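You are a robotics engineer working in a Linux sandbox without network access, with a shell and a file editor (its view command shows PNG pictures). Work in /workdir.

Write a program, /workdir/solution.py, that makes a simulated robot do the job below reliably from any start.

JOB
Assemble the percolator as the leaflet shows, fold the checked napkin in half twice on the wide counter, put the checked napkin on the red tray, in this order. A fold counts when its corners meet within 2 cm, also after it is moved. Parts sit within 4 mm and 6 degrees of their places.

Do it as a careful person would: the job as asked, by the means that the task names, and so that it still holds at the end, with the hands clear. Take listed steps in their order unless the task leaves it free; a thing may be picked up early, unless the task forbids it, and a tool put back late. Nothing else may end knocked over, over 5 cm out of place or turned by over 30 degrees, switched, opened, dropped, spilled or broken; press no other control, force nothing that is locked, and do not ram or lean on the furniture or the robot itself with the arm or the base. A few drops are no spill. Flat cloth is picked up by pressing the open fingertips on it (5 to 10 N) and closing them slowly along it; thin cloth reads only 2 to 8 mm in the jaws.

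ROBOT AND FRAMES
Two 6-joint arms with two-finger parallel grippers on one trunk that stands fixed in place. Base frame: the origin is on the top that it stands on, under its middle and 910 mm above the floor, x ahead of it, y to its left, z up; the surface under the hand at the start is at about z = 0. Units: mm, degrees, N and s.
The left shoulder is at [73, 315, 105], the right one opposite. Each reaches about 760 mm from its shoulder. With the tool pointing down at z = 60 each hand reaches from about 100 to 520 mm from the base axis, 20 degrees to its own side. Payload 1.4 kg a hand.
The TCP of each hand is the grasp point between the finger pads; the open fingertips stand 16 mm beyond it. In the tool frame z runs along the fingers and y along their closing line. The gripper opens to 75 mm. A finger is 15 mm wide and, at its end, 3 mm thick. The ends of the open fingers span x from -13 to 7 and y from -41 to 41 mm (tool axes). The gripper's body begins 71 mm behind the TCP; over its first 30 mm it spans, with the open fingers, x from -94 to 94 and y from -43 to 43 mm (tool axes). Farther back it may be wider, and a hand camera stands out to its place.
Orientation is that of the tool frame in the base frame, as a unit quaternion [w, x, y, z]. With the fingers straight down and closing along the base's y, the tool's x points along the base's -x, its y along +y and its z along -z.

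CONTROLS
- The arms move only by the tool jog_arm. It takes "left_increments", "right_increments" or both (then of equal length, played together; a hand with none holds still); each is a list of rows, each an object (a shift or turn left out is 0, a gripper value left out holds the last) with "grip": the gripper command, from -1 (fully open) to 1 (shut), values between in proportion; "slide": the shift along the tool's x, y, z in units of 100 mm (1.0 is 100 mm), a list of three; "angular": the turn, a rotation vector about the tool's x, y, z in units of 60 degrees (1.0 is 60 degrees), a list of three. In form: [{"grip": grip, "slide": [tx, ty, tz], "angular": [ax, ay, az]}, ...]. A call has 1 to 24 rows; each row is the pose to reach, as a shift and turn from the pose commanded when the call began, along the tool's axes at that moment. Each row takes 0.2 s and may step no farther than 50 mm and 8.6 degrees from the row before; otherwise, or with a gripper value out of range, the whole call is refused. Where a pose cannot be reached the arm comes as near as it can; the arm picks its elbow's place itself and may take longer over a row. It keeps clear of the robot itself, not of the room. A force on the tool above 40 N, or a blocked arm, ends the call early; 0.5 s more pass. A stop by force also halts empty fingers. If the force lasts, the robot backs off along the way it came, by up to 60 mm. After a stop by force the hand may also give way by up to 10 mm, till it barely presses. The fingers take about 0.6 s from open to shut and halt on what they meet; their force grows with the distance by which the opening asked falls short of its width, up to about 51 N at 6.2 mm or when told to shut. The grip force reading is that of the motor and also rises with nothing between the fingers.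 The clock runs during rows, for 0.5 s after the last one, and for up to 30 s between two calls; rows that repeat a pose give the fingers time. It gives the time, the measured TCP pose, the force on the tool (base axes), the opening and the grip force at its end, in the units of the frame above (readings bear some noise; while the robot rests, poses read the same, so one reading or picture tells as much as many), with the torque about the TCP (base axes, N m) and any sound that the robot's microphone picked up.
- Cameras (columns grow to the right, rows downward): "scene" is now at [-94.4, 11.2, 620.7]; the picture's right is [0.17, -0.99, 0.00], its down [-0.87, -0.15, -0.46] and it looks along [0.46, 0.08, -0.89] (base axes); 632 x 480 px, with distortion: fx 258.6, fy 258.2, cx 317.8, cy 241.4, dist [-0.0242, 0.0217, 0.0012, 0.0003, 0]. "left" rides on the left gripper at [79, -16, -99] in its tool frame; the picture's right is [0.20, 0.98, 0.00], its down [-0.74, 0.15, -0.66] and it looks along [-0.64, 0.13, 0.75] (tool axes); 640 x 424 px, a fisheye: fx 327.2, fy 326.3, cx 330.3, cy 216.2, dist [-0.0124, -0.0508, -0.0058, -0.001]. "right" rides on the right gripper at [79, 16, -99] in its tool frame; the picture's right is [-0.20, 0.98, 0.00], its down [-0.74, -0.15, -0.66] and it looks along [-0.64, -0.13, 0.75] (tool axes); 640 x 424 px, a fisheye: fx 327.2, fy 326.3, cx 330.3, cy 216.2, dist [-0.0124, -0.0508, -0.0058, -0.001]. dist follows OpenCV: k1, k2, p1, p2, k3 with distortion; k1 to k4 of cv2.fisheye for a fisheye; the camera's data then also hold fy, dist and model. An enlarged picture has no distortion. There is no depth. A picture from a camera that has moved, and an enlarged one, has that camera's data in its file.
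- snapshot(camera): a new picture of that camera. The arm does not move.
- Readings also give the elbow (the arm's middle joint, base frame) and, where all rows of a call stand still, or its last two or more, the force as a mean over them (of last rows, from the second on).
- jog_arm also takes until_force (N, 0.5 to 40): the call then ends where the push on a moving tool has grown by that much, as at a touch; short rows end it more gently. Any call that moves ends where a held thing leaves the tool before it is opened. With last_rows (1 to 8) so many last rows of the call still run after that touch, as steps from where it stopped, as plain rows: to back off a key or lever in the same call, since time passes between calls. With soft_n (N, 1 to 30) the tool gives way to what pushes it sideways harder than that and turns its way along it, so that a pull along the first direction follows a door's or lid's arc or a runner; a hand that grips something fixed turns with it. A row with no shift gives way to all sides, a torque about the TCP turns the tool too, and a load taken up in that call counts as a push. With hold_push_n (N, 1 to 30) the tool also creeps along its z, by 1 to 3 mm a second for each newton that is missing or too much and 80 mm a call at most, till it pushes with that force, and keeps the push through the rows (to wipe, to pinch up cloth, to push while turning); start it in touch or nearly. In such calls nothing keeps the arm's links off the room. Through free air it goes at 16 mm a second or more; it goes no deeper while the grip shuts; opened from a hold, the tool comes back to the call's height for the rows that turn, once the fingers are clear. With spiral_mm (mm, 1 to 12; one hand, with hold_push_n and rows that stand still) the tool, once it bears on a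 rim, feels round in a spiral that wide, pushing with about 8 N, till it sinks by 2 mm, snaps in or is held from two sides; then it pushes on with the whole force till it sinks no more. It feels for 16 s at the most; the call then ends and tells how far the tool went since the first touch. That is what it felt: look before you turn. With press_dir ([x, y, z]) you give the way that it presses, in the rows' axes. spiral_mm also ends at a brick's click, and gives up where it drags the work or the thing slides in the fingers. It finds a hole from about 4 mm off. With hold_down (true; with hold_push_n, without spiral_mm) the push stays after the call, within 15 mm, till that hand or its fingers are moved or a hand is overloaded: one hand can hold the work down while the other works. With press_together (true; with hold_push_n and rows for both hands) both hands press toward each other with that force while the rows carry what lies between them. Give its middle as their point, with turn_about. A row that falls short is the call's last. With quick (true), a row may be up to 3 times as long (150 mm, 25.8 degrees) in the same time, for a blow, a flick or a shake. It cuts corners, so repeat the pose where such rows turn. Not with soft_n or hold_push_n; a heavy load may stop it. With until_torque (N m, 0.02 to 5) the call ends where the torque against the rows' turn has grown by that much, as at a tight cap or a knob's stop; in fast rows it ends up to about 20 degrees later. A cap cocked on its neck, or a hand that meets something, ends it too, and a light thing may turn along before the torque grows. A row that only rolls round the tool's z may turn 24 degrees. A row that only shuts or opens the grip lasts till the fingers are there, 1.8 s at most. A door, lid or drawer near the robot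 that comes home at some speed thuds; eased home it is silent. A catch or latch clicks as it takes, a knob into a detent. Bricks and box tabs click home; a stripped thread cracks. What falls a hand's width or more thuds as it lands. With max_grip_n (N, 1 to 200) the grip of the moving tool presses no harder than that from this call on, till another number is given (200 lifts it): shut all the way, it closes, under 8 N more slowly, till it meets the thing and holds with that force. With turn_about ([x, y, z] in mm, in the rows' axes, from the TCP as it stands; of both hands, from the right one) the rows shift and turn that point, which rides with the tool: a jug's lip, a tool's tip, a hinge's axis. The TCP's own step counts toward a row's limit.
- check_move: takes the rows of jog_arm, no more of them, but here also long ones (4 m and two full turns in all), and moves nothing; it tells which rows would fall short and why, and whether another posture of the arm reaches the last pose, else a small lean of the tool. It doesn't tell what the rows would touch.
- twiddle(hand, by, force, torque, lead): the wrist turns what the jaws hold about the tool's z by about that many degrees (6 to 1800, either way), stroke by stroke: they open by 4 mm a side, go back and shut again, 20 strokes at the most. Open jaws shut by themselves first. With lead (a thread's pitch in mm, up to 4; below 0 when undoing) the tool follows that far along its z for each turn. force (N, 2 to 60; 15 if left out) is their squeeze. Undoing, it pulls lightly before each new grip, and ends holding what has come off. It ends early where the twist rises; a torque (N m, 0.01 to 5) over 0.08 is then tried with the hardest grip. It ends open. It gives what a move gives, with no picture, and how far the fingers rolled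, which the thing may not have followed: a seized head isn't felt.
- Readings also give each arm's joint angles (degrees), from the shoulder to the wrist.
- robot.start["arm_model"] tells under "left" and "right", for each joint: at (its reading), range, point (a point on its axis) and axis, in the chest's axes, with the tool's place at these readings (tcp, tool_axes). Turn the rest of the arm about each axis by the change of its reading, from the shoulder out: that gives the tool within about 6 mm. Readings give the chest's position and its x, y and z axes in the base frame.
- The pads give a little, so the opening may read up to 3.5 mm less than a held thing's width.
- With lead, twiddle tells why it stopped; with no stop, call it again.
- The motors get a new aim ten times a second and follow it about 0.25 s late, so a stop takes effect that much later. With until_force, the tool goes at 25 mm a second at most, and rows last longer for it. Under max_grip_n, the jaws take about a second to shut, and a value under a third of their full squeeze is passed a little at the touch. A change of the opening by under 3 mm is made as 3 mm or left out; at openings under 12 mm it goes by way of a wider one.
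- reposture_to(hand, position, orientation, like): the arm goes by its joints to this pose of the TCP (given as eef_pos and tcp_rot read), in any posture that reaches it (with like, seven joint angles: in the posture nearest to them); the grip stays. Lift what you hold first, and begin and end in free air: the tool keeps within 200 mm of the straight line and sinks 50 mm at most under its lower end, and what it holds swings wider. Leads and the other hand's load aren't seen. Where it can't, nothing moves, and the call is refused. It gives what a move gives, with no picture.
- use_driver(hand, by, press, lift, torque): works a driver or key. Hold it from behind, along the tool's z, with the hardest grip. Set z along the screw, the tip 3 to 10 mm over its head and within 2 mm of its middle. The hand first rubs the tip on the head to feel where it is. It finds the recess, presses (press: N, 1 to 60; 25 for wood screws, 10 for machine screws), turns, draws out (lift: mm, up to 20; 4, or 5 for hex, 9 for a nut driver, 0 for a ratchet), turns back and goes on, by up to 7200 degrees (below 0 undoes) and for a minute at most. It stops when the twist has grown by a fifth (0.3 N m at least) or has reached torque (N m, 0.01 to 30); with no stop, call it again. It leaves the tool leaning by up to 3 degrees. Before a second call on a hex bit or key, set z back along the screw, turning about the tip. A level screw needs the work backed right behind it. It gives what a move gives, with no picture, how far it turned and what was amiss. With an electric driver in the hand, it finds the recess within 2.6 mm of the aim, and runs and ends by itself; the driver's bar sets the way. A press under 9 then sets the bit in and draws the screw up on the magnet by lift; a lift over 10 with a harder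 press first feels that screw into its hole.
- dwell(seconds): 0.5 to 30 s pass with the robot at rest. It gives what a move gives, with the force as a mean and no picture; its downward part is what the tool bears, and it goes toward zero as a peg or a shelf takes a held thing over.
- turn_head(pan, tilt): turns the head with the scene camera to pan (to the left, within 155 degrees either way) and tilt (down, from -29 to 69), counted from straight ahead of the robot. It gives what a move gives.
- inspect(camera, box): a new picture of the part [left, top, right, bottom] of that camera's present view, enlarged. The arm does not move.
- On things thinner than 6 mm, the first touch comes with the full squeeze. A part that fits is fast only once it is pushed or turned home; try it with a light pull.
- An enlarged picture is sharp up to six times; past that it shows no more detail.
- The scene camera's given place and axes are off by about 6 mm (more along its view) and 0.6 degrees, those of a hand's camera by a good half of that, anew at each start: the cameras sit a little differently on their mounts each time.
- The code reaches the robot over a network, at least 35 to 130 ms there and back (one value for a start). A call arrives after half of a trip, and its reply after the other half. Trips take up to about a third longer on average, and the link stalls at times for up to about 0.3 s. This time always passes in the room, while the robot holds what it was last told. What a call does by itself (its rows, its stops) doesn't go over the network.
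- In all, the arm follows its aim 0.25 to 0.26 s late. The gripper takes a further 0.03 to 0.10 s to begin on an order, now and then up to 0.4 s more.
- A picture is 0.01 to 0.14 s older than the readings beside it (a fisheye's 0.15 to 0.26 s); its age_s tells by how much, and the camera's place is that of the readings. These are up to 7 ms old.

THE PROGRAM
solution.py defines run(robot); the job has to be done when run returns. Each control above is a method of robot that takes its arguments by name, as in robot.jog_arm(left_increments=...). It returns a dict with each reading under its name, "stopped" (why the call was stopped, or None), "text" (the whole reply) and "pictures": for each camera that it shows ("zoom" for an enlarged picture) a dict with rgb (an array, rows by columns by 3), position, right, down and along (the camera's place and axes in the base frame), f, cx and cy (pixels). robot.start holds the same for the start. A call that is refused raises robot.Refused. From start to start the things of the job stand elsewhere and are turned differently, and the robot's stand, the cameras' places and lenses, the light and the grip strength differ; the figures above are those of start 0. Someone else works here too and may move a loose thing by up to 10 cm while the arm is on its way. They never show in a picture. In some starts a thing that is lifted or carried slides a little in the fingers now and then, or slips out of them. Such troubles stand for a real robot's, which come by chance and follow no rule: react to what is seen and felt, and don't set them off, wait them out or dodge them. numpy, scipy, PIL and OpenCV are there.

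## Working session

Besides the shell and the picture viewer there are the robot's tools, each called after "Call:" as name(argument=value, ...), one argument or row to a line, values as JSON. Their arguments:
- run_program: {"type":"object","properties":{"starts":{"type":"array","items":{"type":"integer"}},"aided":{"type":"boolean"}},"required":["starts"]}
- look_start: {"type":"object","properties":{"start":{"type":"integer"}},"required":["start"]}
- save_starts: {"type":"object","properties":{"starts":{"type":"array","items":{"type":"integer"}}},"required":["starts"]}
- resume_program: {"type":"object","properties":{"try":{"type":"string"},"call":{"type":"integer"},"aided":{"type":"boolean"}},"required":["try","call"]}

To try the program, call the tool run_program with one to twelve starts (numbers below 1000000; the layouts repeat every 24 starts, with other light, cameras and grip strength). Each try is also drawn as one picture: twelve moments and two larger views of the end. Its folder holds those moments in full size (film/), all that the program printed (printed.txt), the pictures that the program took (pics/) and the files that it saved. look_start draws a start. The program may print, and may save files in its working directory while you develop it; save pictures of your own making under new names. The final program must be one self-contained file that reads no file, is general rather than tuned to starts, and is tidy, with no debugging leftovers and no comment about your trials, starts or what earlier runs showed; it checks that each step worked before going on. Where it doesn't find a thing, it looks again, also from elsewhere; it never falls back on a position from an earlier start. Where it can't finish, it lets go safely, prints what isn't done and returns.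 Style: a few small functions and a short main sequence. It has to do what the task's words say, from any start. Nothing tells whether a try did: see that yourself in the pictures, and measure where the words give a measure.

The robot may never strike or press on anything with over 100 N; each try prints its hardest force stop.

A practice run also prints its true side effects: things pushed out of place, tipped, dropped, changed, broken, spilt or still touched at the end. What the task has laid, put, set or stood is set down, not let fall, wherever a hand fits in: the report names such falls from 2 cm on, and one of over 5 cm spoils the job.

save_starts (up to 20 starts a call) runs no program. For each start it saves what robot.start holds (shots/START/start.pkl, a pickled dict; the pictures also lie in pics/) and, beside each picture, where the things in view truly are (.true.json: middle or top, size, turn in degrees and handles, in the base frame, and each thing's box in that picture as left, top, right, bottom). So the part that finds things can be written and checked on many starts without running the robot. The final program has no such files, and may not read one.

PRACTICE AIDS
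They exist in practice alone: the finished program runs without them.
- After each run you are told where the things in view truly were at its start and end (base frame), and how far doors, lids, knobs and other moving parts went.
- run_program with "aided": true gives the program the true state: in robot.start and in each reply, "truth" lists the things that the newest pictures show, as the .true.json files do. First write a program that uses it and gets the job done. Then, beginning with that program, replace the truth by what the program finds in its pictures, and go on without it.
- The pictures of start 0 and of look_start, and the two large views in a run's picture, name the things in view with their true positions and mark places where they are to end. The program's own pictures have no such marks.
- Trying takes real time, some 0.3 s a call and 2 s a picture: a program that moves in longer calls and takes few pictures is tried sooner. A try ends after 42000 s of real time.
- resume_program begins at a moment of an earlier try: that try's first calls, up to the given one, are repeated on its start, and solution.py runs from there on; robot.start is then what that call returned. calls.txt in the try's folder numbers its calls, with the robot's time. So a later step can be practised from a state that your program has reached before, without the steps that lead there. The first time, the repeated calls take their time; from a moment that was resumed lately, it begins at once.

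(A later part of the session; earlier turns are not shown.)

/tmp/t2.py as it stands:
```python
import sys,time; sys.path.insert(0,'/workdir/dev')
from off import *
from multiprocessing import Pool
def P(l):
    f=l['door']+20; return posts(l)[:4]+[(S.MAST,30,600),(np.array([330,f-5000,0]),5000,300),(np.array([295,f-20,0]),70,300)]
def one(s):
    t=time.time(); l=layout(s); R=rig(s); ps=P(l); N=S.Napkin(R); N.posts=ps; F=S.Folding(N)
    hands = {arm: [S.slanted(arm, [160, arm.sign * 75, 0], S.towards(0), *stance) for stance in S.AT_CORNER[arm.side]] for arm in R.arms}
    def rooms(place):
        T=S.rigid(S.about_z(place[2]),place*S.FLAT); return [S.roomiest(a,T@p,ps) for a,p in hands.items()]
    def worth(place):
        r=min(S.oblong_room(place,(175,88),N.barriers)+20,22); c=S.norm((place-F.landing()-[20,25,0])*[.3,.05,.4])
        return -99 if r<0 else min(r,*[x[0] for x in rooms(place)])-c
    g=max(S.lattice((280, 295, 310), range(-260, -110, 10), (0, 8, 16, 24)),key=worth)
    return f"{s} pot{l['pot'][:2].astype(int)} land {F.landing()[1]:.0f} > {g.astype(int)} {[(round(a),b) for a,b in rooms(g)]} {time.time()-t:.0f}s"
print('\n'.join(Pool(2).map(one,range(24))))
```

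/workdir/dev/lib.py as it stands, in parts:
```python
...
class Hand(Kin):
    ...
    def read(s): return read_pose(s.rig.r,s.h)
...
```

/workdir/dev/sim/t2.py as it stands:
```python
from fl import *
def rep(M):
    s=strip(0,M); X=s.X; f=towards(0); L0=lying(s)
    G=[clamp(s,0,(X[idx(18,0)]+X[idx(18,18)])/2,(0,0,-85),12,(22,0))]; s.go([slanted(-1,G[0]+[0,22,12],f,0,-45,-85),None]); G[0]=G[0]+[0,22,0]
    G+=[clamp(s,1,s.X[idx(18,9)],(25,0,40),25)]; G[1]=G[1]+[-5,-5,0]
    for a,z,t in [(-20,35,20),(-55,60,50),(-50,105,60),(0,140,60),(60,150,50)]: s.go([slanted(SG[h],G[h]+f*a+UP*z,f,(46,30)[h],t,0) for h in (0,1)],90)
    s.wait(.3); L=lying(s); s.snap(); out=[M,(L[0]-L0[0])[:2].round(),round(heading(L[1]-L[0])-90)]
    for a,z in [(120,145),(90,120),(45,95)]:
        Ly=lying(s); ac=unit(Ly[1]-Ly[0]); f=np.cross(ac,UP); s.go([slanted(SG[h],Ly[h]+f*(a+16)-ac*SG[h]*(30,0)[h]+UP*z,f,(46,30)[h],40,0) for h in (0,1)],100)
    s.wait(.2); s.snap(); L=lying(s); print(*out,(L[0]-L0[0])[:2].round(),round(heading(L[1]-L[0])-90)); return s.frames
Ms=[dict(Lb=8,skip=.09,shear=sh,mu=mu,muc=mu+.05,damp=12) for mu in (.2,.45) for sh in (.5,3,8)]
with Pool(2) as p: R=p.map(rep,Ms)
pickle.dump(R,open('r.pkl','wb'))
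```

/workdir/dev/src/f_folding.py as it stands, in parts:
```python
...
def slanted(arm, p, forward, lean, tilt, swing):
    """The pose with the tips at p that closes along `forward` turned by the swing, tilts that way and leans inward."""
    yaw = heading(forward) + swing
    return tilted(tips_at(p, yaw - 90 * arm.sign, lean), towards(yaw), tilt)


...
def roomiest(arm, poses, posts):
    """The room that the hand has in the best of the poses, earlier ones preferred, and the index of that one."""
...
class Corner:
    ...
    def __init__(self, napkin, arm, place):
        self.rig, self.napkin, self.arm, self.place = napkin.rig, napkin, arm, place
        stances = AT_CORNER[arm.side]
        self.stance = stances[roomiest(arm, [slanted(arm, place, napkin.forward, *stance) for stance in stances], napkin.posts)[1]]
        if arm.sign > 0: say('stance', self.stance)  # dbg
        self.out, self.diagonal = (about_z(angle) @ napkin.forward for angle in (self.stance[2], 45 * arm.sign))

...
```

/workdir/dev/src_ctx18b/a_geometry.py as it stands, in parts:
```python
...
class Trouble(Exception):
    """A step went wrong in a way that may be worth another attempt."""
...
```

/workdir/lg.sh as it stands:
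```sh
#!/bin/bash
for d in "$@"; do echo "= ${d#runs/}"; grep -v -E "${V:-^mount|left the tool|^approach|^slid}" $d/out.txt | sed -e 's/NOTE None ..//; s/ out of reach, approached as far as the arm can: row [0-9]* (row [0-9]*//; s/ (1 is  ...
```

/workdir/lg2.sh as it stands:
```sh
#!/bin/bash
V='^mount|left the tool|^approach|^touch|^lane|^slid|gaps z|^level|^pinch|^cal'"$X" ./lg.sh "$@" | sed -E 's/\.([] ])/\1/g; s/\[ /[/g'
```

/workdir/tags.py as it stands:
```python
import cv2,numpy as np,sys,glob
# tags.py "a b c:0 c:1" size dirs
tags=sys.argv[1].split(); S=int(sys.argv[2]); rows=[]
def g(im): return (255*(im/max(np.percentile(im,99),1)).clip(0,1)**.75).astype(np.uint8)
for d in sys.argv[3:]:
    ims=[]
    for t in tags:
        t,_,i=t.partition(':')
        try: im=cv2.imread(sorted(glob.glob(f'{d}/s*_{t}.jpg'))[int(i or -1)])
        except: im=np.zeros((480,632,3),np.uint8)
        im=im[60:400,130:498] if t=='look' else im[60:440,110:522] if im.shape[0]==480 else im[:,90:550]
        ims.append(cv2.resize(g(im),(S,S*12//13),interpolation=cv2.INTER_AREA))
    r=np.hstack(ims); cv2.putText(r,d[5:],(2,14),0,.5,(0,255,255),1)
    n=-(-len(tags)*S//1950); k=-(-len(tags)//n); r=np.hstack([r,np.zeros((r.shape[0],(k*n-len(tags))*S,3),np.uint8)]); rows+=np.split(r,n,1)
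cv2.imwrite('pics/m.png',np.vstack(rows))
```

```bash
cd /workdir && cat dev/src/c_parts.py dev/src/d_assembly.py; nproc; cat dev/off.py
```

```text
# ---------------------------------------------------------------- finding the parts

# rings: circular edges as (radius, height, weight, only the near half shows); body: height of the wide part;
# grip: height at which it is held; entry, seat: height of its foot where it first meets the pot or stem, and at the end
Part = namedtuple('Part', 'name rings radius height body grip opening entry seat', defaults=[0] * 7)
POT = Part('pot', ((42, 114.4, .7, 0), (42, 113.2, .7, 1), (39.85, 115, 1, 0), (38.8, 115, .6, 0)), 42, 115)
STEM_TIP = Part('tip', ((2.9, 108, 1, 0),))
STEM = Part('pump stem', ((36.5, 2.5, 1, 0), (37, 1.9, .7, 0)), 37, 104, 3, 82, 60, 115, 4)
SPRING = Part('spring', ((7.2, 15.7, 1, 0), (6.3, 15.7, 1, 0), (7.2, .3, 1, 1)), 7.5, 16, 16, 3, 45, 108, 61)
STRAINER = Part('strainer', ((28.5, 35.3, .8, 0), (25.5, 35.8, 1, 0), (28.3, .7, .6, 1), (7.7, 33.8, .3, 0),
                             (4.5, 33.8, .3, 0)), 29, 36, 36, 25, 26, 108, 64)
DISC = Part('spreader disc', ((29.3, 2, 1, 0), (30, 1.4, .7, 0), (8.4, 12, .2, 0), (5.2, 12, .2, 0)),
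            30, 12, 3, 5, 45, 108, 100)
LID = Part('lid', ((43, 7.8, 1, 0), (43, 6, .7, 1), (7, 39, .3, 0)), 43, 39, 8, 22, 55, 115, 109)
PARTS = (STEM, SPRING, STRAINER, DISC, LID)
TRAY_HALF, TRAY_FLOOR = 130, 4
FOUND = 0.4  # the least score of a part that is really there


def envelope(part, p, margin, top=None):
    """Points round a part that stands at p."""
    heights = [part.height] if part is POT else [0, min(part.height, 40) if top is None else top]
    return np.vstack([circle(p + UP * z, part.radius + margin) for z in heights])


def edge_maps(view, p, step):
    """Per pixel: the edge's doubled direction with saturated and with graded strength, and whether it is seen."""
    s = max(0.8, 0.45 * step * view.f[0] / norm(p - view.eye))
    gy, gx = np.gradient(cv2.GaussianBlur(np.sqrt(view.rgb), (0, 0), s) * np.float32(s), axis=(0, 1))
    a, b, m = np.sum(gx * gx - gy * gy, -1), np.sum(2 * gx * gy, -1), np.sum(gx * gx + gy * gy, -1) + 0.08
    seen = cv2.dilate(view.hidden, np.ones((3, 3)), iterations=int(2 * s)) == 0
    return [(np.dstack([a / n, b / n, 1 + 0 * m]) * seen[..., None]).astype(np.float32) for n in (m, m ** 0.75)]


def ring_scores(view, maps, part, T, moves, n):
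    """How well the part's rings lie on edges, for each move (shift, turn about its first ring) from the pose T."""
    out = circle([0, 0, 0], 1, n) @ T[:3, :3].T
    near = out @ unit((view.eye - T[:3, 3]) * FLAT) > 0.35
    rings = np.vstack([np.c_[r * out + (z - part.rings[0][1]) * T[:3, 2], np.cross(T[:3, 2], out), [w] * n][near | (not half)]
                       for r, z, w, half in part.rings])
    scores, weights = [], rings[:, 6]
    for batch in np.array_split(moves[:, None], len(moves) // 2000 + 1):
        points = apply(T, UP * part.rings[0][1]) + rings[:, :3] + batch[..., :3] + np.cross(batch[..., 3:], rings[:, :3])
        uv = view.pixels(points)
        dx, dy = np.moveaxis(view.pixels(points + rings[:, 3:6] / 2) - uv, -1, 0)
        a, b, seen = np.moveaxis(np.nan_to_num(sample(maps, uv)), -1, 0)
        along = (a * (dy * dy - dx * dx) - 2 * b * dx * dy) / (dx * dx + dy * dy + 1e-12)
        scores.append(along @ weights / (seen @ weights + 0.12 * weights.sum()))
    return np.concatenate(scores)


def spring_scores(view, p, span, step):
    """Places round p, and how much each looks like a small, finely striped cylinder."""
    res = step / 3
    grid = plane(p - span - 25, p + span + 25, p[2] + 8, res)
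    image = cv2.GaussianBlur(np.sqrt(view.top_down(grid)), (0, 0), 0.7)
    busy = np.sum(np.nan_to_num(np.gradient(image, axis=(0, 1))) ** 2, axis=(0, -1))
    ray, n = p + UP * 8 - view.eye, int(26 / res)
    slant, xy = ray[:2] / ray[2] * 7, np.dstack(np.mgrid[-n:n + 1, -n:n + 1]) * res
    distance = norm(xy - np.clip(xy @ slant / (slant @ slant), -1, 1)[..., None] * slant)
    inside, around = distance < 7.7, (distance >= 7.7) & (distance < 13)
    scores = 1.6 * cv2.filter2D(np.sqrt(busy / (busy + 0.5)), -1, inside / inside.sum() - around / around.sum())
    within = np.abs(grid - p)[..., :2].max(-1) <= span
    return grid[within] - UP * 8, scores[within]


def search(view, part, T, span, step, depth=0):
    """Places round the pose T, with the part's score at each."""
    if part is SPRING and step > 1:
        return spring_scores(view, T[:3, 3], span, step)
    steps = np.arange(-(span // step), span // step + 1) * step
    moves = lattice(steps, steps, np.arange(-(depth // 2), depth // 2 + 1) * 2, [0], [0], [0])
    maps = edge_maps(view, apply(T, UP * part.rings[0][1]), step)[0]
    return T[:3, 3] + moves[:, :3], ring_scores(view, maps, part, T, moves, 32)


def refine(view, part, T, depth=0, tilt=0):
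    """The pose near T at which the part fits best, and its score; depth and tilt say how far these may be off."""
    pivot = apply(T, UP * part.rings[0][1])
    ray = np.r_[(pivot - view.eye) / abs(pivot - view.eye)[2], 0, 0, 0]
    free = np.array([*np.eye(6)[:2], 1.5 * ray, *0.02 * np.eye(6)[3:5]])[:5 if tilt else 3 if depth else 2]
    steps, spread = lattice(*[(0, -1, 1)] * len(free)) @ free, np.array([1e3, 1e3, depth or 1, tilt or 1, tilt or 1, 1])
    move = np.zeros(6)
    for step in (1, 0.5, 0.25):
        saturated, graded = edge_maps(view, pivot, step)
        for size in [step] * 5 + [step / 2] * 2:
            moves = move + steps * size
            scores = ring_scores(view, graded, part, T, moves, 72)
            move = moves[np.argmax(scores * (1 - 0.02 * np.sum((moves / spread) ** 2, 1)))]
    R = rotvec(move[3:])
    return (rigid(R @ T[:3, :3], pivot + move[:3] + R @ (T[:3, 3] - pivot)),
            ring_scores(view, saturated, part, T, move[None], 72)[0])


def best_fit(view, part, T, span, step, depth=0, tilt=0):
    """The part's best pose within `span` to the sides and `depth` in height of the pose T, and its score."""
    places, scores = search(view, part, T, span, step, depth)
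    T, score = rigid(T[:3, :3], places[scores.argmax()]), scores.max()
    return (T, score) if part is SPRING and step > 1 else refine(view, part, T, min(depth, 4), tilt)


def locate(view, part, p, span, step, depth=0):
    """The place of a part that stands near p, or None if it isn't there."""
    T, score = best_fit(view, part, rigid(p=p), span, step, depth)
    dump(view, part, T, score)  # dbg
    return T[:3, 3] if score > FOUND else None


COUNT = [0]  # dbg
def dump(view, part, T, score):  # dbg
    COUNT[0] += 1; im = view.rgb[..., ::-1].astype(np.uint8).copy(); im[view.hidden > 0] = im[view.hidden > 0] // 2 + np.uint8([60, 0, 60])  # dbg
    for r, z, *_ in part.rings or [(7.5, 0), (7.5, 16)]:  # dbg
        for u in view.pixels(apply(T, circle(UP * z, r, 40))): cv2.circle(im, tuple(np.clip(u, -999, 9999).round().astype(int).tolist()), 1, (0, 255, 255), -1)  # dbg
    cv2.putText(im, f'{COUNT[0]} {score:.2f}', (5, 25), 0, 0.8, (255, 255, 255), 2); cv2.imwrite(f'f{COUNT[0]:03d}_{part.name[:4]}.jpg', im); SCORE[0] = score  # dbg
SCORE = [0]  # dbg
def find_pot(rig, top=POT):
    """The pot's place, and the scene camera's picture of it: a round rim or lid over a blue body."""
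    view = rig.scene((170, 600), (-100, 330), (0, 115))
    places, scores = search(view, top, rigid(p=(385, 115, top.seat)), 200, 2.5)
    body = places[:, None] * FLAT + UP[None] * [[20], [50], [80]]
    red, green, blue = np.moveaxis(sample(blur(view.rgb, 3), view.pixels(body)), -1, 0)
    scores += 0.3 * np.mean((blue > 1.1 * red) & (blue > green), 1)
    pot = locate(view, top, places[scores.argmax()], 5, 1.5)
    if pot is None:
        raise Trouble('the pot is not in sight')
    return pot * FLAT, view


def find_tray(view):
    """The pose of the red tray's middle."""
    grid = plane((50, 0), (700, 680), 8, 4)
    red, green, _ = np.moveaxis(view.top_down(grid) + 4, -1, 0)
    redness, best = np.nan_to_num(np.clip(3 * (red - green) / (red + green), -1, 1)), []
    for yaw in range(0, 90, 3):
        reach = np.abs(plane((-212, -212), (213, 213), 0, 4) @ about_z(yaw)).max(-1) - TRAY_HALF
        inside, outside = (reach < 0) & (reach > -30), (reach > 0) & (reach < 20)
        scores = cv2.filter2D(redness, -1, inside / inside.sum() - outside / outside.sum(), borderType=cv2.BORDER_CONSTANT)
        best.append((scores.max(), yaw, scores.argmax()))
    score, yaw, index = max(best)
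    if score < 0.7:
        raise Trouble('the red tray is not in sight')
    return rigid(about_z(yaw), at_height(grid.reshape(-1, 3)[index], TRAY_FLOOR))


def off_tray(tray, points):
    """How far the points lie outside the tray; below 0 inside it."""
    return np.abs(apply(inv(tray), points)[..., :2]).max(-1) - TRAY_HALF


def survey(view, tray, parts, ruled_out):
    """Where the parts stand: the clearest one is settled first, and hides its place from the others."""
    maps, found, taken = {part: search(view, part, tray, 230, 2.5) for part in parts}, {}, []
    for part, (places, scores) in maps.items():
        scores -= 0.15 * (off_tray(tray, places) > -12) + 0.4 * (part is SPRING)
        for place in ruled_out:
            scores[norm(places - place) < 10] = -1
    while maps:
        part = max(maps, key=lambda k: maps[k][1].max())
        places, scores = maps.pop(part)
        place = found[part] = places[scores.argmax()]
        if off_tray(tray, place) > 0:
            place[2] = 0
        top = place + (place - view.eye) * FLAT * part.body / view.eye[2]
        for other, (places, scores) in maps.items():
            scores[np.minimum(norm(places - place), norm(places - top)) < part.radius + min(other.radius / 2, 12)] = -1
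    return found


# ---------------------------------------------------------------- the percolator

CARRY = 127  # height of a carried part's foot
TRIALS = [(0, 0), (-2, 0), (2, 0), (-4, 0), (4, 0), (0, 2), (0, -2), (-6, 0), (6, 0)]  # offsets for feeling the way in


class Assembly:
    """Puts the parts into the pot with the left hand, steered by its camera."""

    def __init__(self, rig):
        self.rig, self.arm, self.todo = rig, rig.left, list(PARTS)
        self.pot, self.stem_offset, self.hold, self.missed = None, np.zeros(3), None, []

    def sight(self, view, part, p, span, sized=True):
        """The place of a standing part; if it is sized, the size at which it shows corrects the hand's height."""
        if part is SPRING and span < 5:
            place = locate(view, part, p, 12, 0.4)
        else:
            place = locate(view, part, p, span, 1.5, sized * (10 if span > 20 else 3))
        say(' sight', part.name, None if place is None else place - p, SCORE[0])  # dbg
        if place is None:
            return None
        before = self.arm.pose
        if sized and part is not SPRING:
            self.arm.learn_height(place, p[2], 1)
        change = self.arm.pose @ inv(before)
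        view.pose = change @ view.pose
        return at_height(apply(change, place), p[2])

    def grasp_poses(self, part, p, yaw, lean):
        """Hovering, just above the part, gripping it, and lifted."""
        back = towards(yaw) * (25 if part is STEM else 10)
        points = p + UP * (part.height + 30) - back, p + UP * (part.height + 5), p + UP * max(part.grip, 5)
        return [tips_at(point, yaw, lean) for point in (*points, at_height(p, CARRY + part.grip))]

    def choose_grasp(self, part, p):
        """The yaw and lean that leave the hand most room, and with which it also reaches over the pot."""
        arm, over, options = self.arm, at_height(self.pot, CARRY + part.grip + 8), []
        least = next((a for a in range(18, 45) if arm.solve(tips_at(over, arm.bearing(over), a))[1] > 4), 45)
        for lean in (least, least + 6, least + 12):
            for roll in range(-120, 121, 15):
                poses = self.grasp_poses(part, p, arm.bearing(p) + roll, lean)
                room = min(arm.clearance(T, [(self.pot, 48, 118)])[0] for T in poses)
                options.append((min(room, 12) - 0.03 * abs(roll) - (lean - least), arm.bearing(p) + roll, lean))
            if max(options)[0] > 0:
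                break
        say(part.name, 'grasp', np.array(max(options)), arm.bearing(p))  # dbg
        if max(options)[0] < -25:
            raise Trouble(f'there is no room to grip the {part.name}')
        return max(options)[1:]

    def pick(self, part):
        rig, arm = self.rig, self.arm
        rig.park()
        if self.pot is None:
            self.pot = find_pot(rig)[0]
        view = rig.scene((110, 620), (90, 640), (0, 20))
        ruled_out = [p for p in self.missed if sum(norm(p - q) < 8 for q in self.missed) > 1]
        p = survey(view, find_tray(view), self.todo, ruled_out)[part]
        say(part.name, p, truth(rig, part.name))  # dbg
        self.missed.append(p)
        yaw, lean = self.choose_grasp(part, p)
        rig.go({arm: arm.swing(shift(self.grasp_poses(part, p, yaw, lean)[0], UP * 40))}, width=part.opening)
        for stage, span in enumerate((30, 6, 4)):
            rig.go({arm: self.grasp_poses(part, p, yaw, lean)[stage]}, step=25)
            if stage == 2 and part is SPRING:
                rig.touch(arm, p[2])
            p = self.sight(arm.look(envelope(part, p, span + 4)), part, p, span)
            if p is None:
                raise Trouble(f'the {part.name} is not where it was seen')
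        _, _, grasp, lifted = self.grasp_poses(part, p, yaw, lean)
        if norm((arm.tip - p)[:2]) > 1.5:
            rig.settle({arm: grasp}, 1.2)
        hold = inv(arm.pose) @ rigid(about_z(yaw), p)
        hold[1, 3] = 0
        rig.jaws(arm, 0, 0)
        say(' tip err', arm.tip - p - UP * part.grip, 'width', arm.width)  # dbg
        if not 3 < arm.width < 28:
            raise Trouble(f'the {part.name} was not gripped')
        self.hold, self.missed = hold, []
        rig.go({arm: line(arm.pose, lifted, 40)}, step=25)

    @property
    def foot(self):
        return (self.arm.pose @ self.hold)[:3, 3]

    def held_at(self, p):
        """The hand's pose that stands the held part upright at p."""
        return rigid(about_z(self.arm.bearing(self.pot)), p) @ inv(self.hold)

    def watch(self, part, span, trust):
        """Take a picture of the held part over the pot and update the places of both."""
        arm = self.arm
        view = arm.look(np.vstack([envelope(POT, self.pot, span + 3), envelope(part, self.foot, 6)]))
        if part is not SPRING:
            before, tilt = arm.pose @ self.hold, 0.03 if part in (STEM, STRAINER) else 0
            (near, score), (slid, slid_score) = refine(view, part, before, 4, tilt), best_fit(view, part, before, 12, 1.5, 10, tilt)
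            say('  held', gap(before, near) * [1, 1, 1, 57, 57, 57], score, slid_score); dump(view, part, near, score)  # dbg
            if slid_score > max(score + 0.15, FOUND):
                say('  SLID', gap(before, slid) * [1, 1, 1, 57, 57, 57]); dump(view, part, slid, slid_score)  # dbg
                self.hold = inv(arm.pose) @ slid
            elif score > FOUND:
                self.hold = inv(arm.pose) @ nudge(before, gap(before, near) * trust)
        view.hide(apply(arm.pose @ self.hold, envelope(part, np.zeros(3), 1.5, part.body)))
        pot = self.sight(view, POT, self.pot, span, part is not LID or span > 20)
        if pot is None:
            self.pot = None
            raise Trouble('the pot is not where it was seen')
        self.pot = pot

    def align(self, part, offset):
        """Bring the held part just over its way in."""
        low = part.entry + (14 if part is LID else 4)
        for look, z in enumerate((low + 7, low, low, low)):
            self.rig.go({self.arm: self.held_at(at_height(self.pot + offset, z))}, step=25)
            self.watch(part, 5, 1 / (look + 2))
            say('  err', self.foot - self.pot - offset, 'true', truth(self.rig, part.name, 'percolator'))  # dbg
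            if z == low and norm((self.foot - self.pot - offset)[:2]) < 0.8:
                break

    def feel_rim(self):
        """Rest the held lid across the pot's rim, to learn its height."""
        rig, arm = self.rig, self.arm
        aside = at_height(self.pot + 15 * towards(arm.bearing(self.pot)), LID.entry + 14)
        rig.go({arm: self.held_at(aside)}, step=25)
        rig.push(arm, 3, 10)
        say('  rim', self.foot - self.pot)  # dbg
        arm.learn_height(self.foot, LID.entry, 0.3)
        rig.go({arm: self.held_at(aside + UP * 6)}, step=10)
        self.watch(LID, 12, 0.5)

    def threaded(self):
        """Whether the stem's tip stands out of the held spring."""
        self.rig.go({self.arm: self.held_at(at_height(self.foot, 84))}, step=10)
        view = self.arm.look(envelope(STEM_TIP, at_height(self.foot, 92), 22, 20))
        tip = locate(view, STEM_TIP, self.foot * FLAT, 15, 0.5)
        say('  threaded', None if tip is None else tip - self.foot, SCORE[0])  # dbg
        return tip is not None and norm((tip - self.foot)[:2]) < 7

    def insert(self, part):
        rig, arm = self.rig, self.arm
        if self.pot is None:
            rig.park()
            self.pot = find_pot(rig)[0]
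        rig.go({arm: arm.swing(self.held_at(at_height(self.pot, CARRY + 8)))}, step=25)
        self.watch(part, 30, 1)
        if part is LID:
            self.feel_rim()
        for trial in TRIALS:
            offset = self.stem_offset * (part is not LID) + about_z(arm.bearing(self.pot)) @ np.r_[trial, 0]
            self.align(part, offset)
            rig.clicked = False
            rig.push(arm, 3, 8 if part is LID else 5)
            say('  entry', trial, self.foot - self.pot)  # dbg
            if self.seat(part, offset):
                return
            rig.go({arm: line(arm.pose, self.held_at(at_height(self.foot, part.entry + 10)), 10)}, step=10)
        raise Trouble(f'the {part.name} does not go in')

    def seat(self, part, offset):
        """Take the held part from its way in down to its seat; False if it is stuck or beside its way."""
        rig, arm = self.rig, self.arm
        if part is LID:
            for force in (12, 20, 28, 30):
                if not rig.clicked and self.foot[2] < part.entry - 2.5:
                    with suppress(Trouble):
                        rig.push(arm, force, 4)
                    say('  lid', force, self.foot - self.pot, rig.clicked)  # dbg
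            with suppress(Trouble):
                rig.push(arm, 3, 3)
            return rig.clicked
        if self.foot[2] > part.entry - 4.5 or (part is SPRING and not self.threaded()):
            return False
        if part is not DISC:
            goal = self.held_at(at_height(self.pot + offset, part.seat + 1))
            rig.go({arm: line(arm.pose, goal, 10)}, step=10)
        if part is not SPRING:
            rig.push(arm, 3, 6)
        say('  seat', self.foot - self.pot)  # dbg
        return self.foot[2] < part.seat + (12 if part is SPRING else 5)

    def release(self, part):
        rig, arm = self.rig, self.arm
        rig.jaws(arm, *[min(arm.width + 11, 75)] * 2)
        self.hold = None
        rig.go({arm: line(arm.pose, shift(arm.pose, UP * ((170 if part is LID else 140) - arm.tip[2])), 20)}, step=25)
        rig.jaws(arm, 70)

    def is_seated(self, part):
        """Look whether the part sits in its place, and where the stem's tip stands."""
        view = self.arm.look(envelope(POT, self.pot, 14))
        say('  after', truth(self.rig, part.name, 'percolator'))  # dbg
        pot = self.sight(view, POT, self.pot, 8)
        self.pot = self.pot if pot is None else pot
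        if part in (STEM, SPRING, STRAINER):
            tip = locate(view, STEM_TIP, self.pot, 4, 0.5)
            say('  tip', None if tip is None else tip - self.pot, SCORE[0], truth(self.rig, 'pump stem', 'percolator'))  # dbg
            if tip is not None:
                self.stem_offset = tip - self.pot
            if part is not STRAINER:
                return tip is not None
        seen = locate(view, part, at_height(self.pot, part.seat), 4, 1, 3)
        say('  seen', None if seen is None else seen - self.pot, SCORE[0])  # dbg
        return seen is not None

    def fit(self, part):
        """Pick the part up, unless it is held already, and put it in its place."""
        rig, arm = self.rig, self.arm
        if arm.width < 3 or self.hold is None:
            self.hold = None
            rig.jaws(arm, part.opening)
            rig.rise(arm, 150)
            self.pick(part)
        else:
            rig.rise(arm, CARRY + part.grip + 8)
        self.insert(part)

    def run(self):
        QUIET[0] = 1  # dbg
        for part in PARTS:
            attempt(self.fit, part, tries=6)
            attempt(self.release, part, tries=3)
            if not (part is LID or self.is_seated(part) or self.is_seated(part)):  # the lid has clicked
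                raise Trouble(f'the {part.name} is not in its place')
            self.todo.remove(part)
        self.rig.rise(self.arm, 200)
        QUIET[0] = 0; self.rig.park(); self.rig.scene((200, 500), (0, 250)); say('ASM', *[truth(self.rig, p.name, 'percolator') for p in PARTS], self.rig.robot.t)  # dbg


def truth(rig, name, base=None):  # dbg
    def one(n):  # dbg
        t = [t for t in rig.robot.truth if (t['name'] == n if n == 'percolator' else t['name'].endswith(n)) and 'centre' in t]  # dbg
        if not t: return np.full(4, np.nan)  # dbg
        t = t[0]; c = at_height(t['centre'], t['foot_top_z'][0])  # dbg
        return np.r_[c + 9.5 * towards(t['yaw']) * (n == 'percolator'), t['tilt']]  # dbg
    return (one(name) - (one(base) if base else 0)) if rig.robot.truth else ''  # dbg
TRUTH = [[]]  # dbg
class Log:  # dbg
    def __init__(s, robot): s.r, s.start, s.Refused, s.truth, s.n, s.t = robot, robot.start, robot.Refused, robot.start.get('truth', []), 0, 0  # dbg
    def __getattr__(s, n):  # dbg
        def g(**kw):  # dbg
            r = getattr(s.r, n)(**kw); s.n += 1; s.t = r.get('t', s.t)  # dbg
            if r.get('pictures'): s.truth = TRUTH[0] = r.get('truth', [])  # dbg
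            return r  # dbg
        return g  # dbg
2
import sys,pickle,types,importlib.util; sys.path.insert(0,'/workdir/dev')
import numpy as np
from layouts import layout
spec=importlib.util.spec_from_file_location('S','/workdir/solution.py'); S=importlib.util.module_from_spec(spec); spec.loader.exec_module(S)
def rig(s): return S.Rig(types.SimpleNamespace(start=pickle.load(open(f'/workdir/shots/{s}/start.pkl','rb'))))
def posts(l):
    pot=l['pot']; h=S.towards(l['handle'])
    return [(pot,44,118),(pot,10,150),(pot+65*h,15,110),(pot-50*h,10,118),(S.MAST,30,600),(np.array([330,l['door']+65-5000,0]),5000,300)]
```

```bash
cd /workdir && ls runs/134*/ runs/134*/pics | head -50; python3 /tmp/t2.py
```

```text
runs/134_start16/:
asm.txt
calls.txt
f001_pot.jpg
film
film.png
out.txt
pics
printed.txt
s001_look.jpg
s035_look.jpg
s060_look.jpg
solution.py

runs/134_start16/pics:
154_zoom.json
154_zoom.png
155_zoom.json
155_zoom.png
156_zoom.json
156_zoom.png
157_zoom.json
157_zoom.png
160_right.json
160_right.png
192_zoom.json
192_zoom.png
196_right.json
196_right.png
220_zoom.json
220_zoom.png
223_left.json
223_left.png
225_left.json
225_left.png
0 pot[355 108] land -179 > [ 295 -150    0] [(22, 0), (22, 0)] 2s
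1 pot[280  49] land -234 > [ 295 -190    0] [(21, 1), (22, 0)] 1s
2 pot[422  61] land -228 > [ 280 -240    0] [(9, 3), (22, 0)] 2s
3 pot[434 112] land -177 > [ 295 -180    0] [(21, 1), (22, 0)] 2s
4 pot[401 134] land -191 > [ 295 -150    0] [(22, 0), (22, 0)] 2s
5 pot[376  96] land -185 > [ 295 -150    0] [(22, 0), (22, 0)] 2s
6 pot[404 118] land -174 > [ 295 -150    0] [(22, 0), (22, 0)] 2s
7 pot[316 104] land -181 > [ 295 -150    0] [(22, 0), (22, 0)] 2s
8 pot[323  38] land -239 > [ 295 -190    0] [(21, 1), (22, 0)] 2s
9 pot[402 113] land -177 > [ 295 -170    0] [(21, 1), (22, 0)] 2s
10 pot[364 202] land -150 > [ 295 -130    0] [(22, 0), (22, 0)] 1s
11 pot[413  77] land -195 > [ 295 -190    0] [(19, 1), (22, 0)] 2s
12 pot[429  47] land -260 > [ 280 -260   24] [(18, 2), (22, 0)] 2s
13 pot[328  91] land -188 > [ 295 -150    0] [(22, 0), (22, 0)] 2s
14 pot[437  21] land -273 > [ 280 -260   24] [(10, 2), (22, 0)] 2s
15 pot[421  76] land -195 > [ 295 -250    8] [(19, 1), (22, 0)] 2s
16 pot[409  33] land -267 > [ 295 -250    8] [(-9, 1), (22, 0)] 2s
17 pot[344 128] land -169 > [ 295 -140    0] [(22, 0), (22, 0)] 2s
18 pot[448  67] land -225 > [ 295 -260   16] [(20, 2), (22, 0)] 2s
19 pot[378 105] land -181 > [ 295 -170    0] [(21, 1), (22, 0)] 2s
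20 pot[380 114] land -176 > [ 295 -150    0] [(22, 0), (22, 0)] 2s
21 pot[334  58] land -254 > [ 295 -190    0] [(21, 1), (22, 0)] 2s
22 pot[393 100] land -183 > [ 295 -150    0] [(22, 0), (22, 0)] 2s
23 pot[340  80] land -193 > [ 295 -150    0] [(22, 0), (22, 0)] 2s
```

View /workdir/runs/134_start16/film.png

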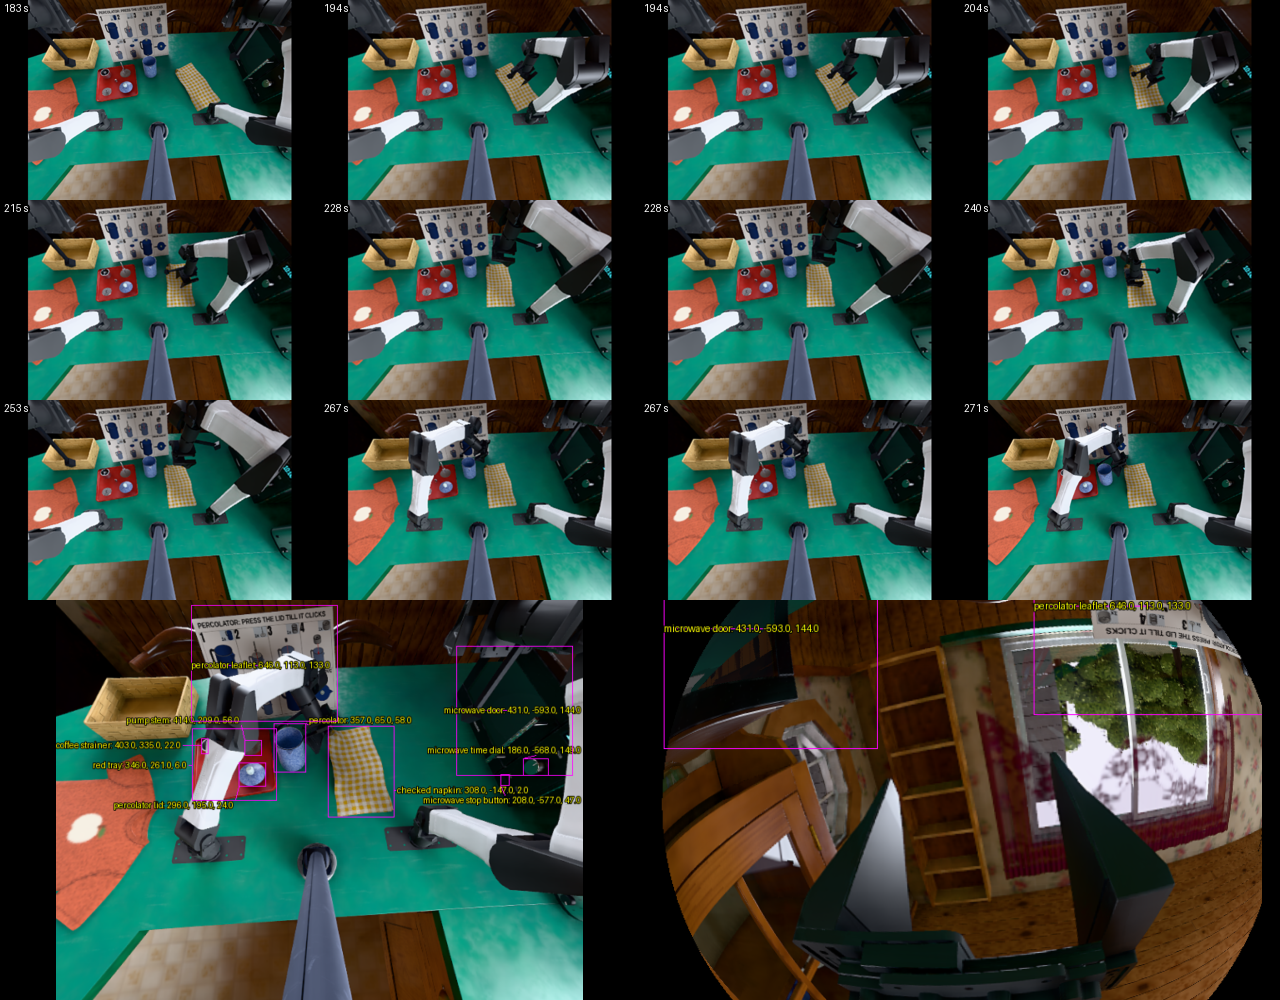

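```bash
cd /workdir && cp -r dev/src dev/src_ctx19a && python3 - <<'E'
p='dev/src/f_folding.py'; s=open(p).read()
s=s.replace("""        self.stance = stances[roomiest(arm, [slanted(arm, place, napkin.forward, *stance) for stance in stances], napkin.posts)[1]]
""","""        room, best = roomiest(arm, [slanted(arm, place, napkin.forward, *stance) for stance in stances], napkin.posts)
        if room < 0:
            raise Trouble('there is no room for the hand')
        self.stance = stances[best]
""")
open(p,'w').write(s)
E
cp dev/cal_7_pre2.pkl dev/cal_7.pkl; python3 dev/build.py dev/m_k26.py
```

```text
1652 lines
```

Call:
resume_program(
  try="132_start7",
  call=135,
  aided=true,
)

```text
start 7: the program ran to its end; ended at 278 s after 96 calls; force stops 0; side effects: none; picture: runs/135_start7/film.png
truly, at the start (base frame, mm): percolator middle [326.0, 106.0, 58.0], turned -173.0 degrees; pump stem middle [414.0, 278.0, 56.0], turned -81.0 degrees; coil spring middle [348.0, 333.0, 12.0], turned -81.0 degrees; coffee strainer middle [400.0, 404.0, 22.0], turned -81.0 degrees; spreader disc middle [270.0, 384.0, 10.0], turned -81.0 degrees; percolator lid middle [297.0, 262.0, 24.0], turned -81.0 degrees; checked napkin middle [375.0, -177.0, 0.0], its own corners [[173.0, -30.0, 1.0], [229.0, -368.0, 1.0], [568.0, -318.0, 1.0], [511.0, 20.0, 1.0]], 100% lying open; wide counter top [400.0, 70.0, 0.0], turned -90.0 degrees; red tray top [345.0, 328.0, 4.0], turned -81.0 degrees; red tray middle [345.0, 328.0, 6.0], turned -81.0 degrees; microwave door middle [481.0, -493.0, 144.0], turned to 0.0 degrees (shut 0.0, open 100.0); microwave time dial middle [236.0, -468.0, 149.0], turned to 0.0 degrees (shut 0.0, open 330.0); microwave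 stop button middle [258.0, -477.0, 47.0], slid to -0.0 (shut 0.0, open 2.0); percolator leaflet middle [659.0, 262.0, 133.0], turned -88.0 degrees; microwave start button middle [214.0, -477.0, 47.0], slid to -0.0 (shut 0.0, open 2.0); microwave turntable middle [472.0, -663.0, 49.0], turned to 0.0 degrees (shut 0.0, open 90.0)
truly, at the end (base frame, mm): percolator middle [326.0, 106.0, 58.0], turned -173.0 degrees; pump stem middle [414.0, 278.0, 56.0], turned -81.0 degrees; coil spring middle [348.0, 333.0, 12.0], turned -81.0 degrees; coffee strainer middle [400.0, 404.0, 22.0], turned -81.0 degrees; spreader disc middle [270.0, 384.0, 10.0], turned -81.0 degrees; percolator lid middle [297.0, 262.0, 24.0], turned -81.0 degrees; checked napkin middle [338.0, -177.0, 11.0], its own corners [[356.0, -98.0, 1.0], [269.0, -273.0, 1.0], [281.0, -275.0, 2.0], [295.0, -284.0, 17.0]], 28% lying open; wide counter top [400.0, 70.0, 0.0], turned -90.0 degrees; red tray top [345.0, 328.0, 4.0], turned -81.0 degrees; microwave time dial middle [236.0, -468.0, 149.0], turned to 0.0 degrees (shut 0.0, open 330.0); microwave door middle [481.0, -493.0, 144.0], turned to -0.0 degrees (shut 0.0, open 100.0); microwave stop button middle [258.0, -477.0, 47.0], slid to -0.0 (shut 0.0, open 2.0); microwave start button middle [214.0, -477.0, 47.0], slid to -0.0 (shut 0.0, open 2.0); red tray middle [345.0, 328.0, 6.0], turned -81.0 degrees; glass dish middle [425.0, -678.0, 296.0], turned 180.0 degrees
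truly, parts that move: microwave door turns from 0 (shut) to 100 (open) degrees: 0 at the start, 0 to 0 on the way, -0 at the end; microwave time dial turns from 0 (shut) to 330 (open) degrees: 0 at the start, 0 to 0 on the way, 0 at the end; microwave stop button slides from 0 (shut) to 2 (open) mm: -0 at the start, -0 to -0 on the way, -0 at the end; microwave start button slides from 0 (shut) to 2 (open) mm: -0 at the start, -0 to -0 on the way, -0 at the end; microwave turntable turns from 0 (shut) to 90 (open) degrees: 0 at the start, 0 to 0 on the way, 0 at the end; toaster cancel button slides from 0 (shut) to 2 (open) mm: -0 at the start, -0 to -0 on the way, -0 at the end; toaster browning dial turns from 0 (shut) to 250 (open) degrees: 100 at the start, 100 to 100 on the way, 100 at the end
```

```bash
cd /workdir; ./lg2.sh runs/135*; python3 tags.py "b c a:0 d:0 d:1 R:0 R:2 R:4 R:6 l e z" 320 runs/135*
```

```text
= 135_start7
arr 305 -150 -6 15 > 295 -150 0 22
stance [35 0 -3]
scrape [(-19,6),(-32,27)] 7.80 0 [[3,-2,6],[1,-3,16]]
up [[10,-7,4],[68,42,94],[342,-3,0],[333,-6,1]] [70 48 97] [16 142 0] [9 107 5] # 48
clamp 1.50
held [[-5,-1,0],[71,36,93],[337,1,0],[322,-6,1]] [70 45 96] [27 75 10] # 55
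trk [485,-232,118] D [-83,-18,170] N [298,-255] err [-12,0]
trk [448,-260,123] D [-133,-20,163] N [297,-256] err [-12,3]
trk [393,-255,110] D [-143,35,152] N [297,-256] err [-13,4]
trk [358,-248,81] D [-129,42,138] N [297,-256] err [-12,3]
trk [342,-248,47] D [-139,18,129] N [297,-256] err [-12,4]
trk [333,-248,23] D [-145,-5,117] N [297,-257] err [-12,5]
trk [336,-246,27] D [-143,0,118] N [297,-257] err [-15,-6]
down [[111,153,0],[133,-20,31],[182,-30,0],[170,-32,1]] [134 -23 13] # 89
len 166 181 163
look [360 -179] 14 [179 174] gaps 195 192 196 12 32 22 [[86,118],[-40,-32],[-29,-37],[-17,-49]] z 48 # 95
```

View /workdir/pics/m.png

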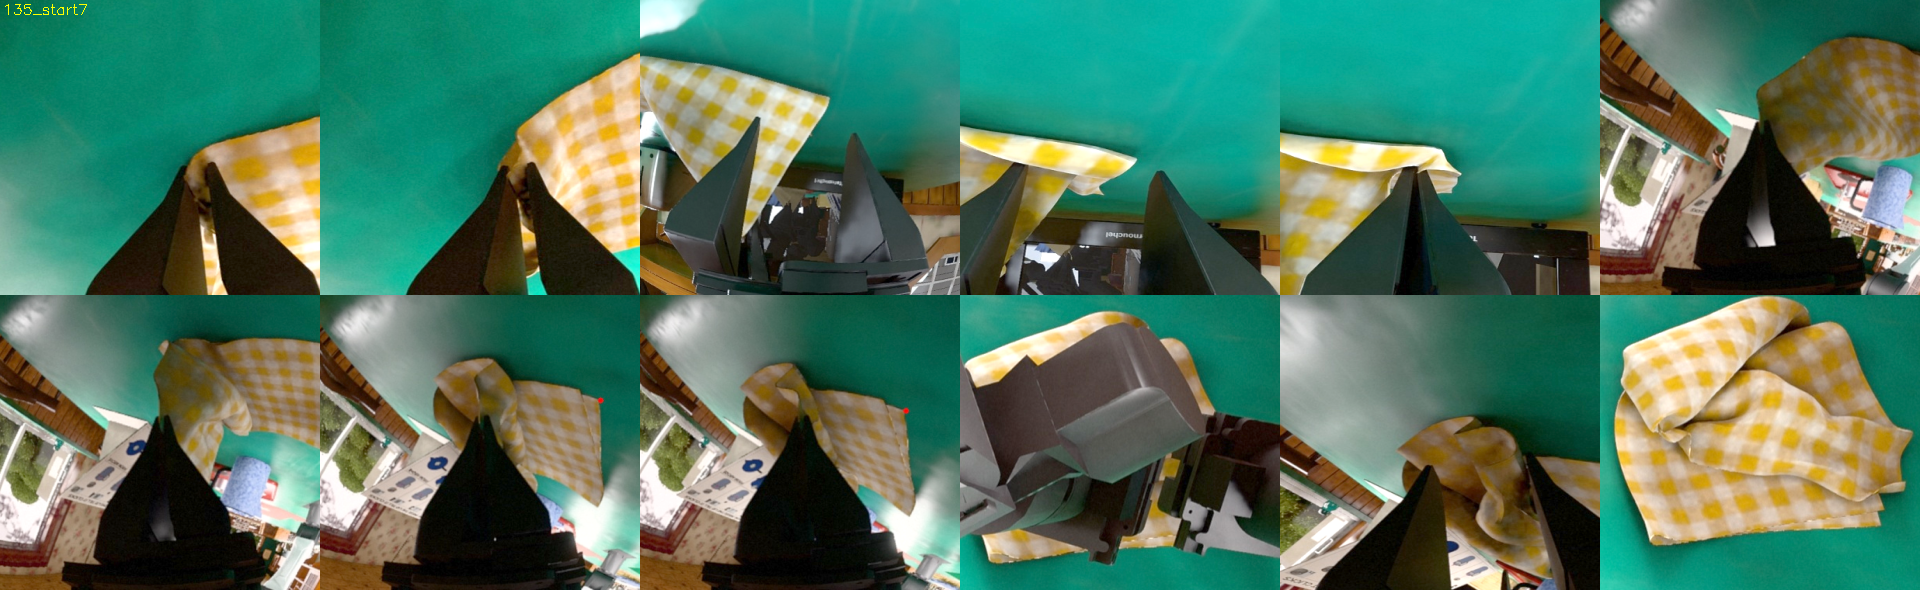

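```bash
cd /workdir; cat /tmp/v.py | head -30; python3 /tmp/v.py; ls dev/sim; wc dev/sim/*.py
```

```text
import sys,json,glob,os,cv2,re; sys.path.insert(0,'/workdir/dev')
from off import *
def load(f):
    j=json.load(open(f[:-4]+'.json')); j['rgb']=cv2.imread(f)[...,::-1]; return S.View(j)
ims=[]
for d in sorted(glob.glob('/workdir/runs/*_start*')):
    if int(os.path.basename(d)[:3])<95 or not os.path.exists(d+'/out.txt'): continue
    L=[l for l in open(d+'/out.txt') if re.search(r'gaps( \d+){6} \[\[',l)]
    if not L: continue
    l=L[0]; C=np.array(eval(re.search(r'\[\[.*\]\]',l)[0])); g=list(map(int,re.search(r'gaps((?: \d+){6})',l)[1].split())); n=int(l.split('#')[1])
    if max(g)>60 or len(C)!=4: continue
    j=cv2.imread(f'{d}/s{n:03d}_look.jpg')
    if j is None: continue
    f=min(glob.glob(d+'/pics/*_zoom.png'),key=lambda f:np.abs(cv2.resize(cv2.imread(f),(632,480)).astype(int)-j).mean())
    v=load(f); rim=S.silhouette(S.layers(v,S.COUNTER)); c=S.corners_of(rim); fw=S.unit(c[3]-c[0]+c[2]-c[1]); lf=np.cross(S.UP,fw); m=c.mean(0)
    a,b=(rim-m)@fw,(rim-m)@lf; k=(b<-35)
    T=a[k].max()-a[k].min(); 
    print(os.path.basename(d),'pairD',g[2],'pairN',g[3],'out',C[0]-C[1],'in',C[3]-C[1],'N>crease',round(T-(C[1,0]-C[:,0].min())),l.split('z')[1].split('#')[0])
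    u=np.arange(120,-120,-1.); im=np.ascontiguousarray(np.nan_to_num(v.top_down(m+u[:,None,None]*fw+u[None,:,None]*lf+S.UP*5))[...,::-1].astype(np.uint8)); cv2.putText(im,os.path.basename(d),(2,12),0,.45,(255,255,255),1); ims.append(im)
ims+=[ims[0]*0]*(-len(ims)%8); cv2.imwrite('/workdir/pics/m.png',np.vstack([np.hstack(ims[i:i+8]) for i in range(0,len(ims),8)]))
095_start99 pairD 10 pairN 2 out [18  3] in [12  7] N>crease 179  27 
097_start99 pairD 10 pairN 1 out [18  2] in [10  6] N>crease 185  30 
098_start113 pairD 2 pairN 9 out [-16   5] in [-15   3] N>crease 166  20 
100_start101 pairD 14 pairN 5 out [ 4 -7] in [-3  4] N>crease 177  28 
100_start113 pairD 5 pairN 9 out [-22  10] in [-26  13] N>crease 159  21 
100_start90 pairD 4 pairN 8 out [13  4] in [15  6] N>crease 176  27 
103_start1 pairD 10 pairN 9 out [-16  -2] in [-14   1] N>crease 166  37 
103_start113 pairD 9 pairN 7 out [-13   7] in [-21   6] N>crease 165  23 
103_start14 pairD 6 pairN 10 out [-14  12] in [-17  16] N>crease 161  26 
103_start2 pairD 14 pairN 8 out [-34   9] in [-46   0] N>crease 150  27 
103_start23 pairD 31 pairN 12 out [ 15 -40] in [  1 -12] N>crease 164  31 
103_start7 pairD 17 pairN 6 out [-4 32] in [ 6 35] N>crease 151  35 
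105_start2 pairD 4 pairN 9 out [ 5 32] in [ 3 36] N>crease 179  28 
108_start113 pairD 11 pairN 7 out [  6 -28] in [ -6 -28] N>crease 149  38 
117_start113 pairD 19 pairN 3 out [-20  29] in [-29  45] N>crease 153  25 
120_start113 pairD 15 pairN 10 out [-25  38] in [-25  53] N>crease 140  31 
122_start113 pairD 19 pairN 4 out [2 1] in [-6 18] N>crease 164  24 
123_start1 pairD 38 pairN 5 out [-9 21] in [-30  49] N>crease 154  29 
125_start113 pairD 19 pairN 4 out [2 1] in [-6 18] N>crease 164  24 
126_start2 pairD 14 pairN 8 out [-34   9] in [-46   0] N>crease 150  27 
128_start113 pairD 14 pairN 7 out [-14  10] in [-27  11] N>crease 164  40 
129_start113 pairD 14 pairN 7 out [-16   9] in [-29   9] N>crease 161  40 
130_start113 pairD 14 pairN 7 out [-22  20] in [-35  22] N>crease 157  39 
131_start20 pairD 14 pairN 6 out [ 3 -6] in [-10   0] N>crease 167  34 
132_start1 pairD 17 pairN 10 out [-16 -10] in [-27 -22] N>crease 167  43 
132_start113 pairD 11 pairN 12 out [ -6 -19] in [  5 -17] N>crease 180  42 
MUJOCO_LOG.TXT
cl.py
fl.py
r.pkl
strip12.pkl
strip16.pkl
strip20.pkl
strip8.pkl
t0.py
t1.py
t2.py
t3.py
t4.py
   79   459  6946 dev/sim/cl.py
  132   670 11179 dev/sim/fl.py
   10    73   932 dev/sim/t0.py
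   11    42   688 dev/sim/t1.py
   13    61  1037 dev/sim/t2.py
    8    35   638 dev/sim/t3.py
    9    43   571 dev/sim/t4.py
  262  1383 21991 total
```

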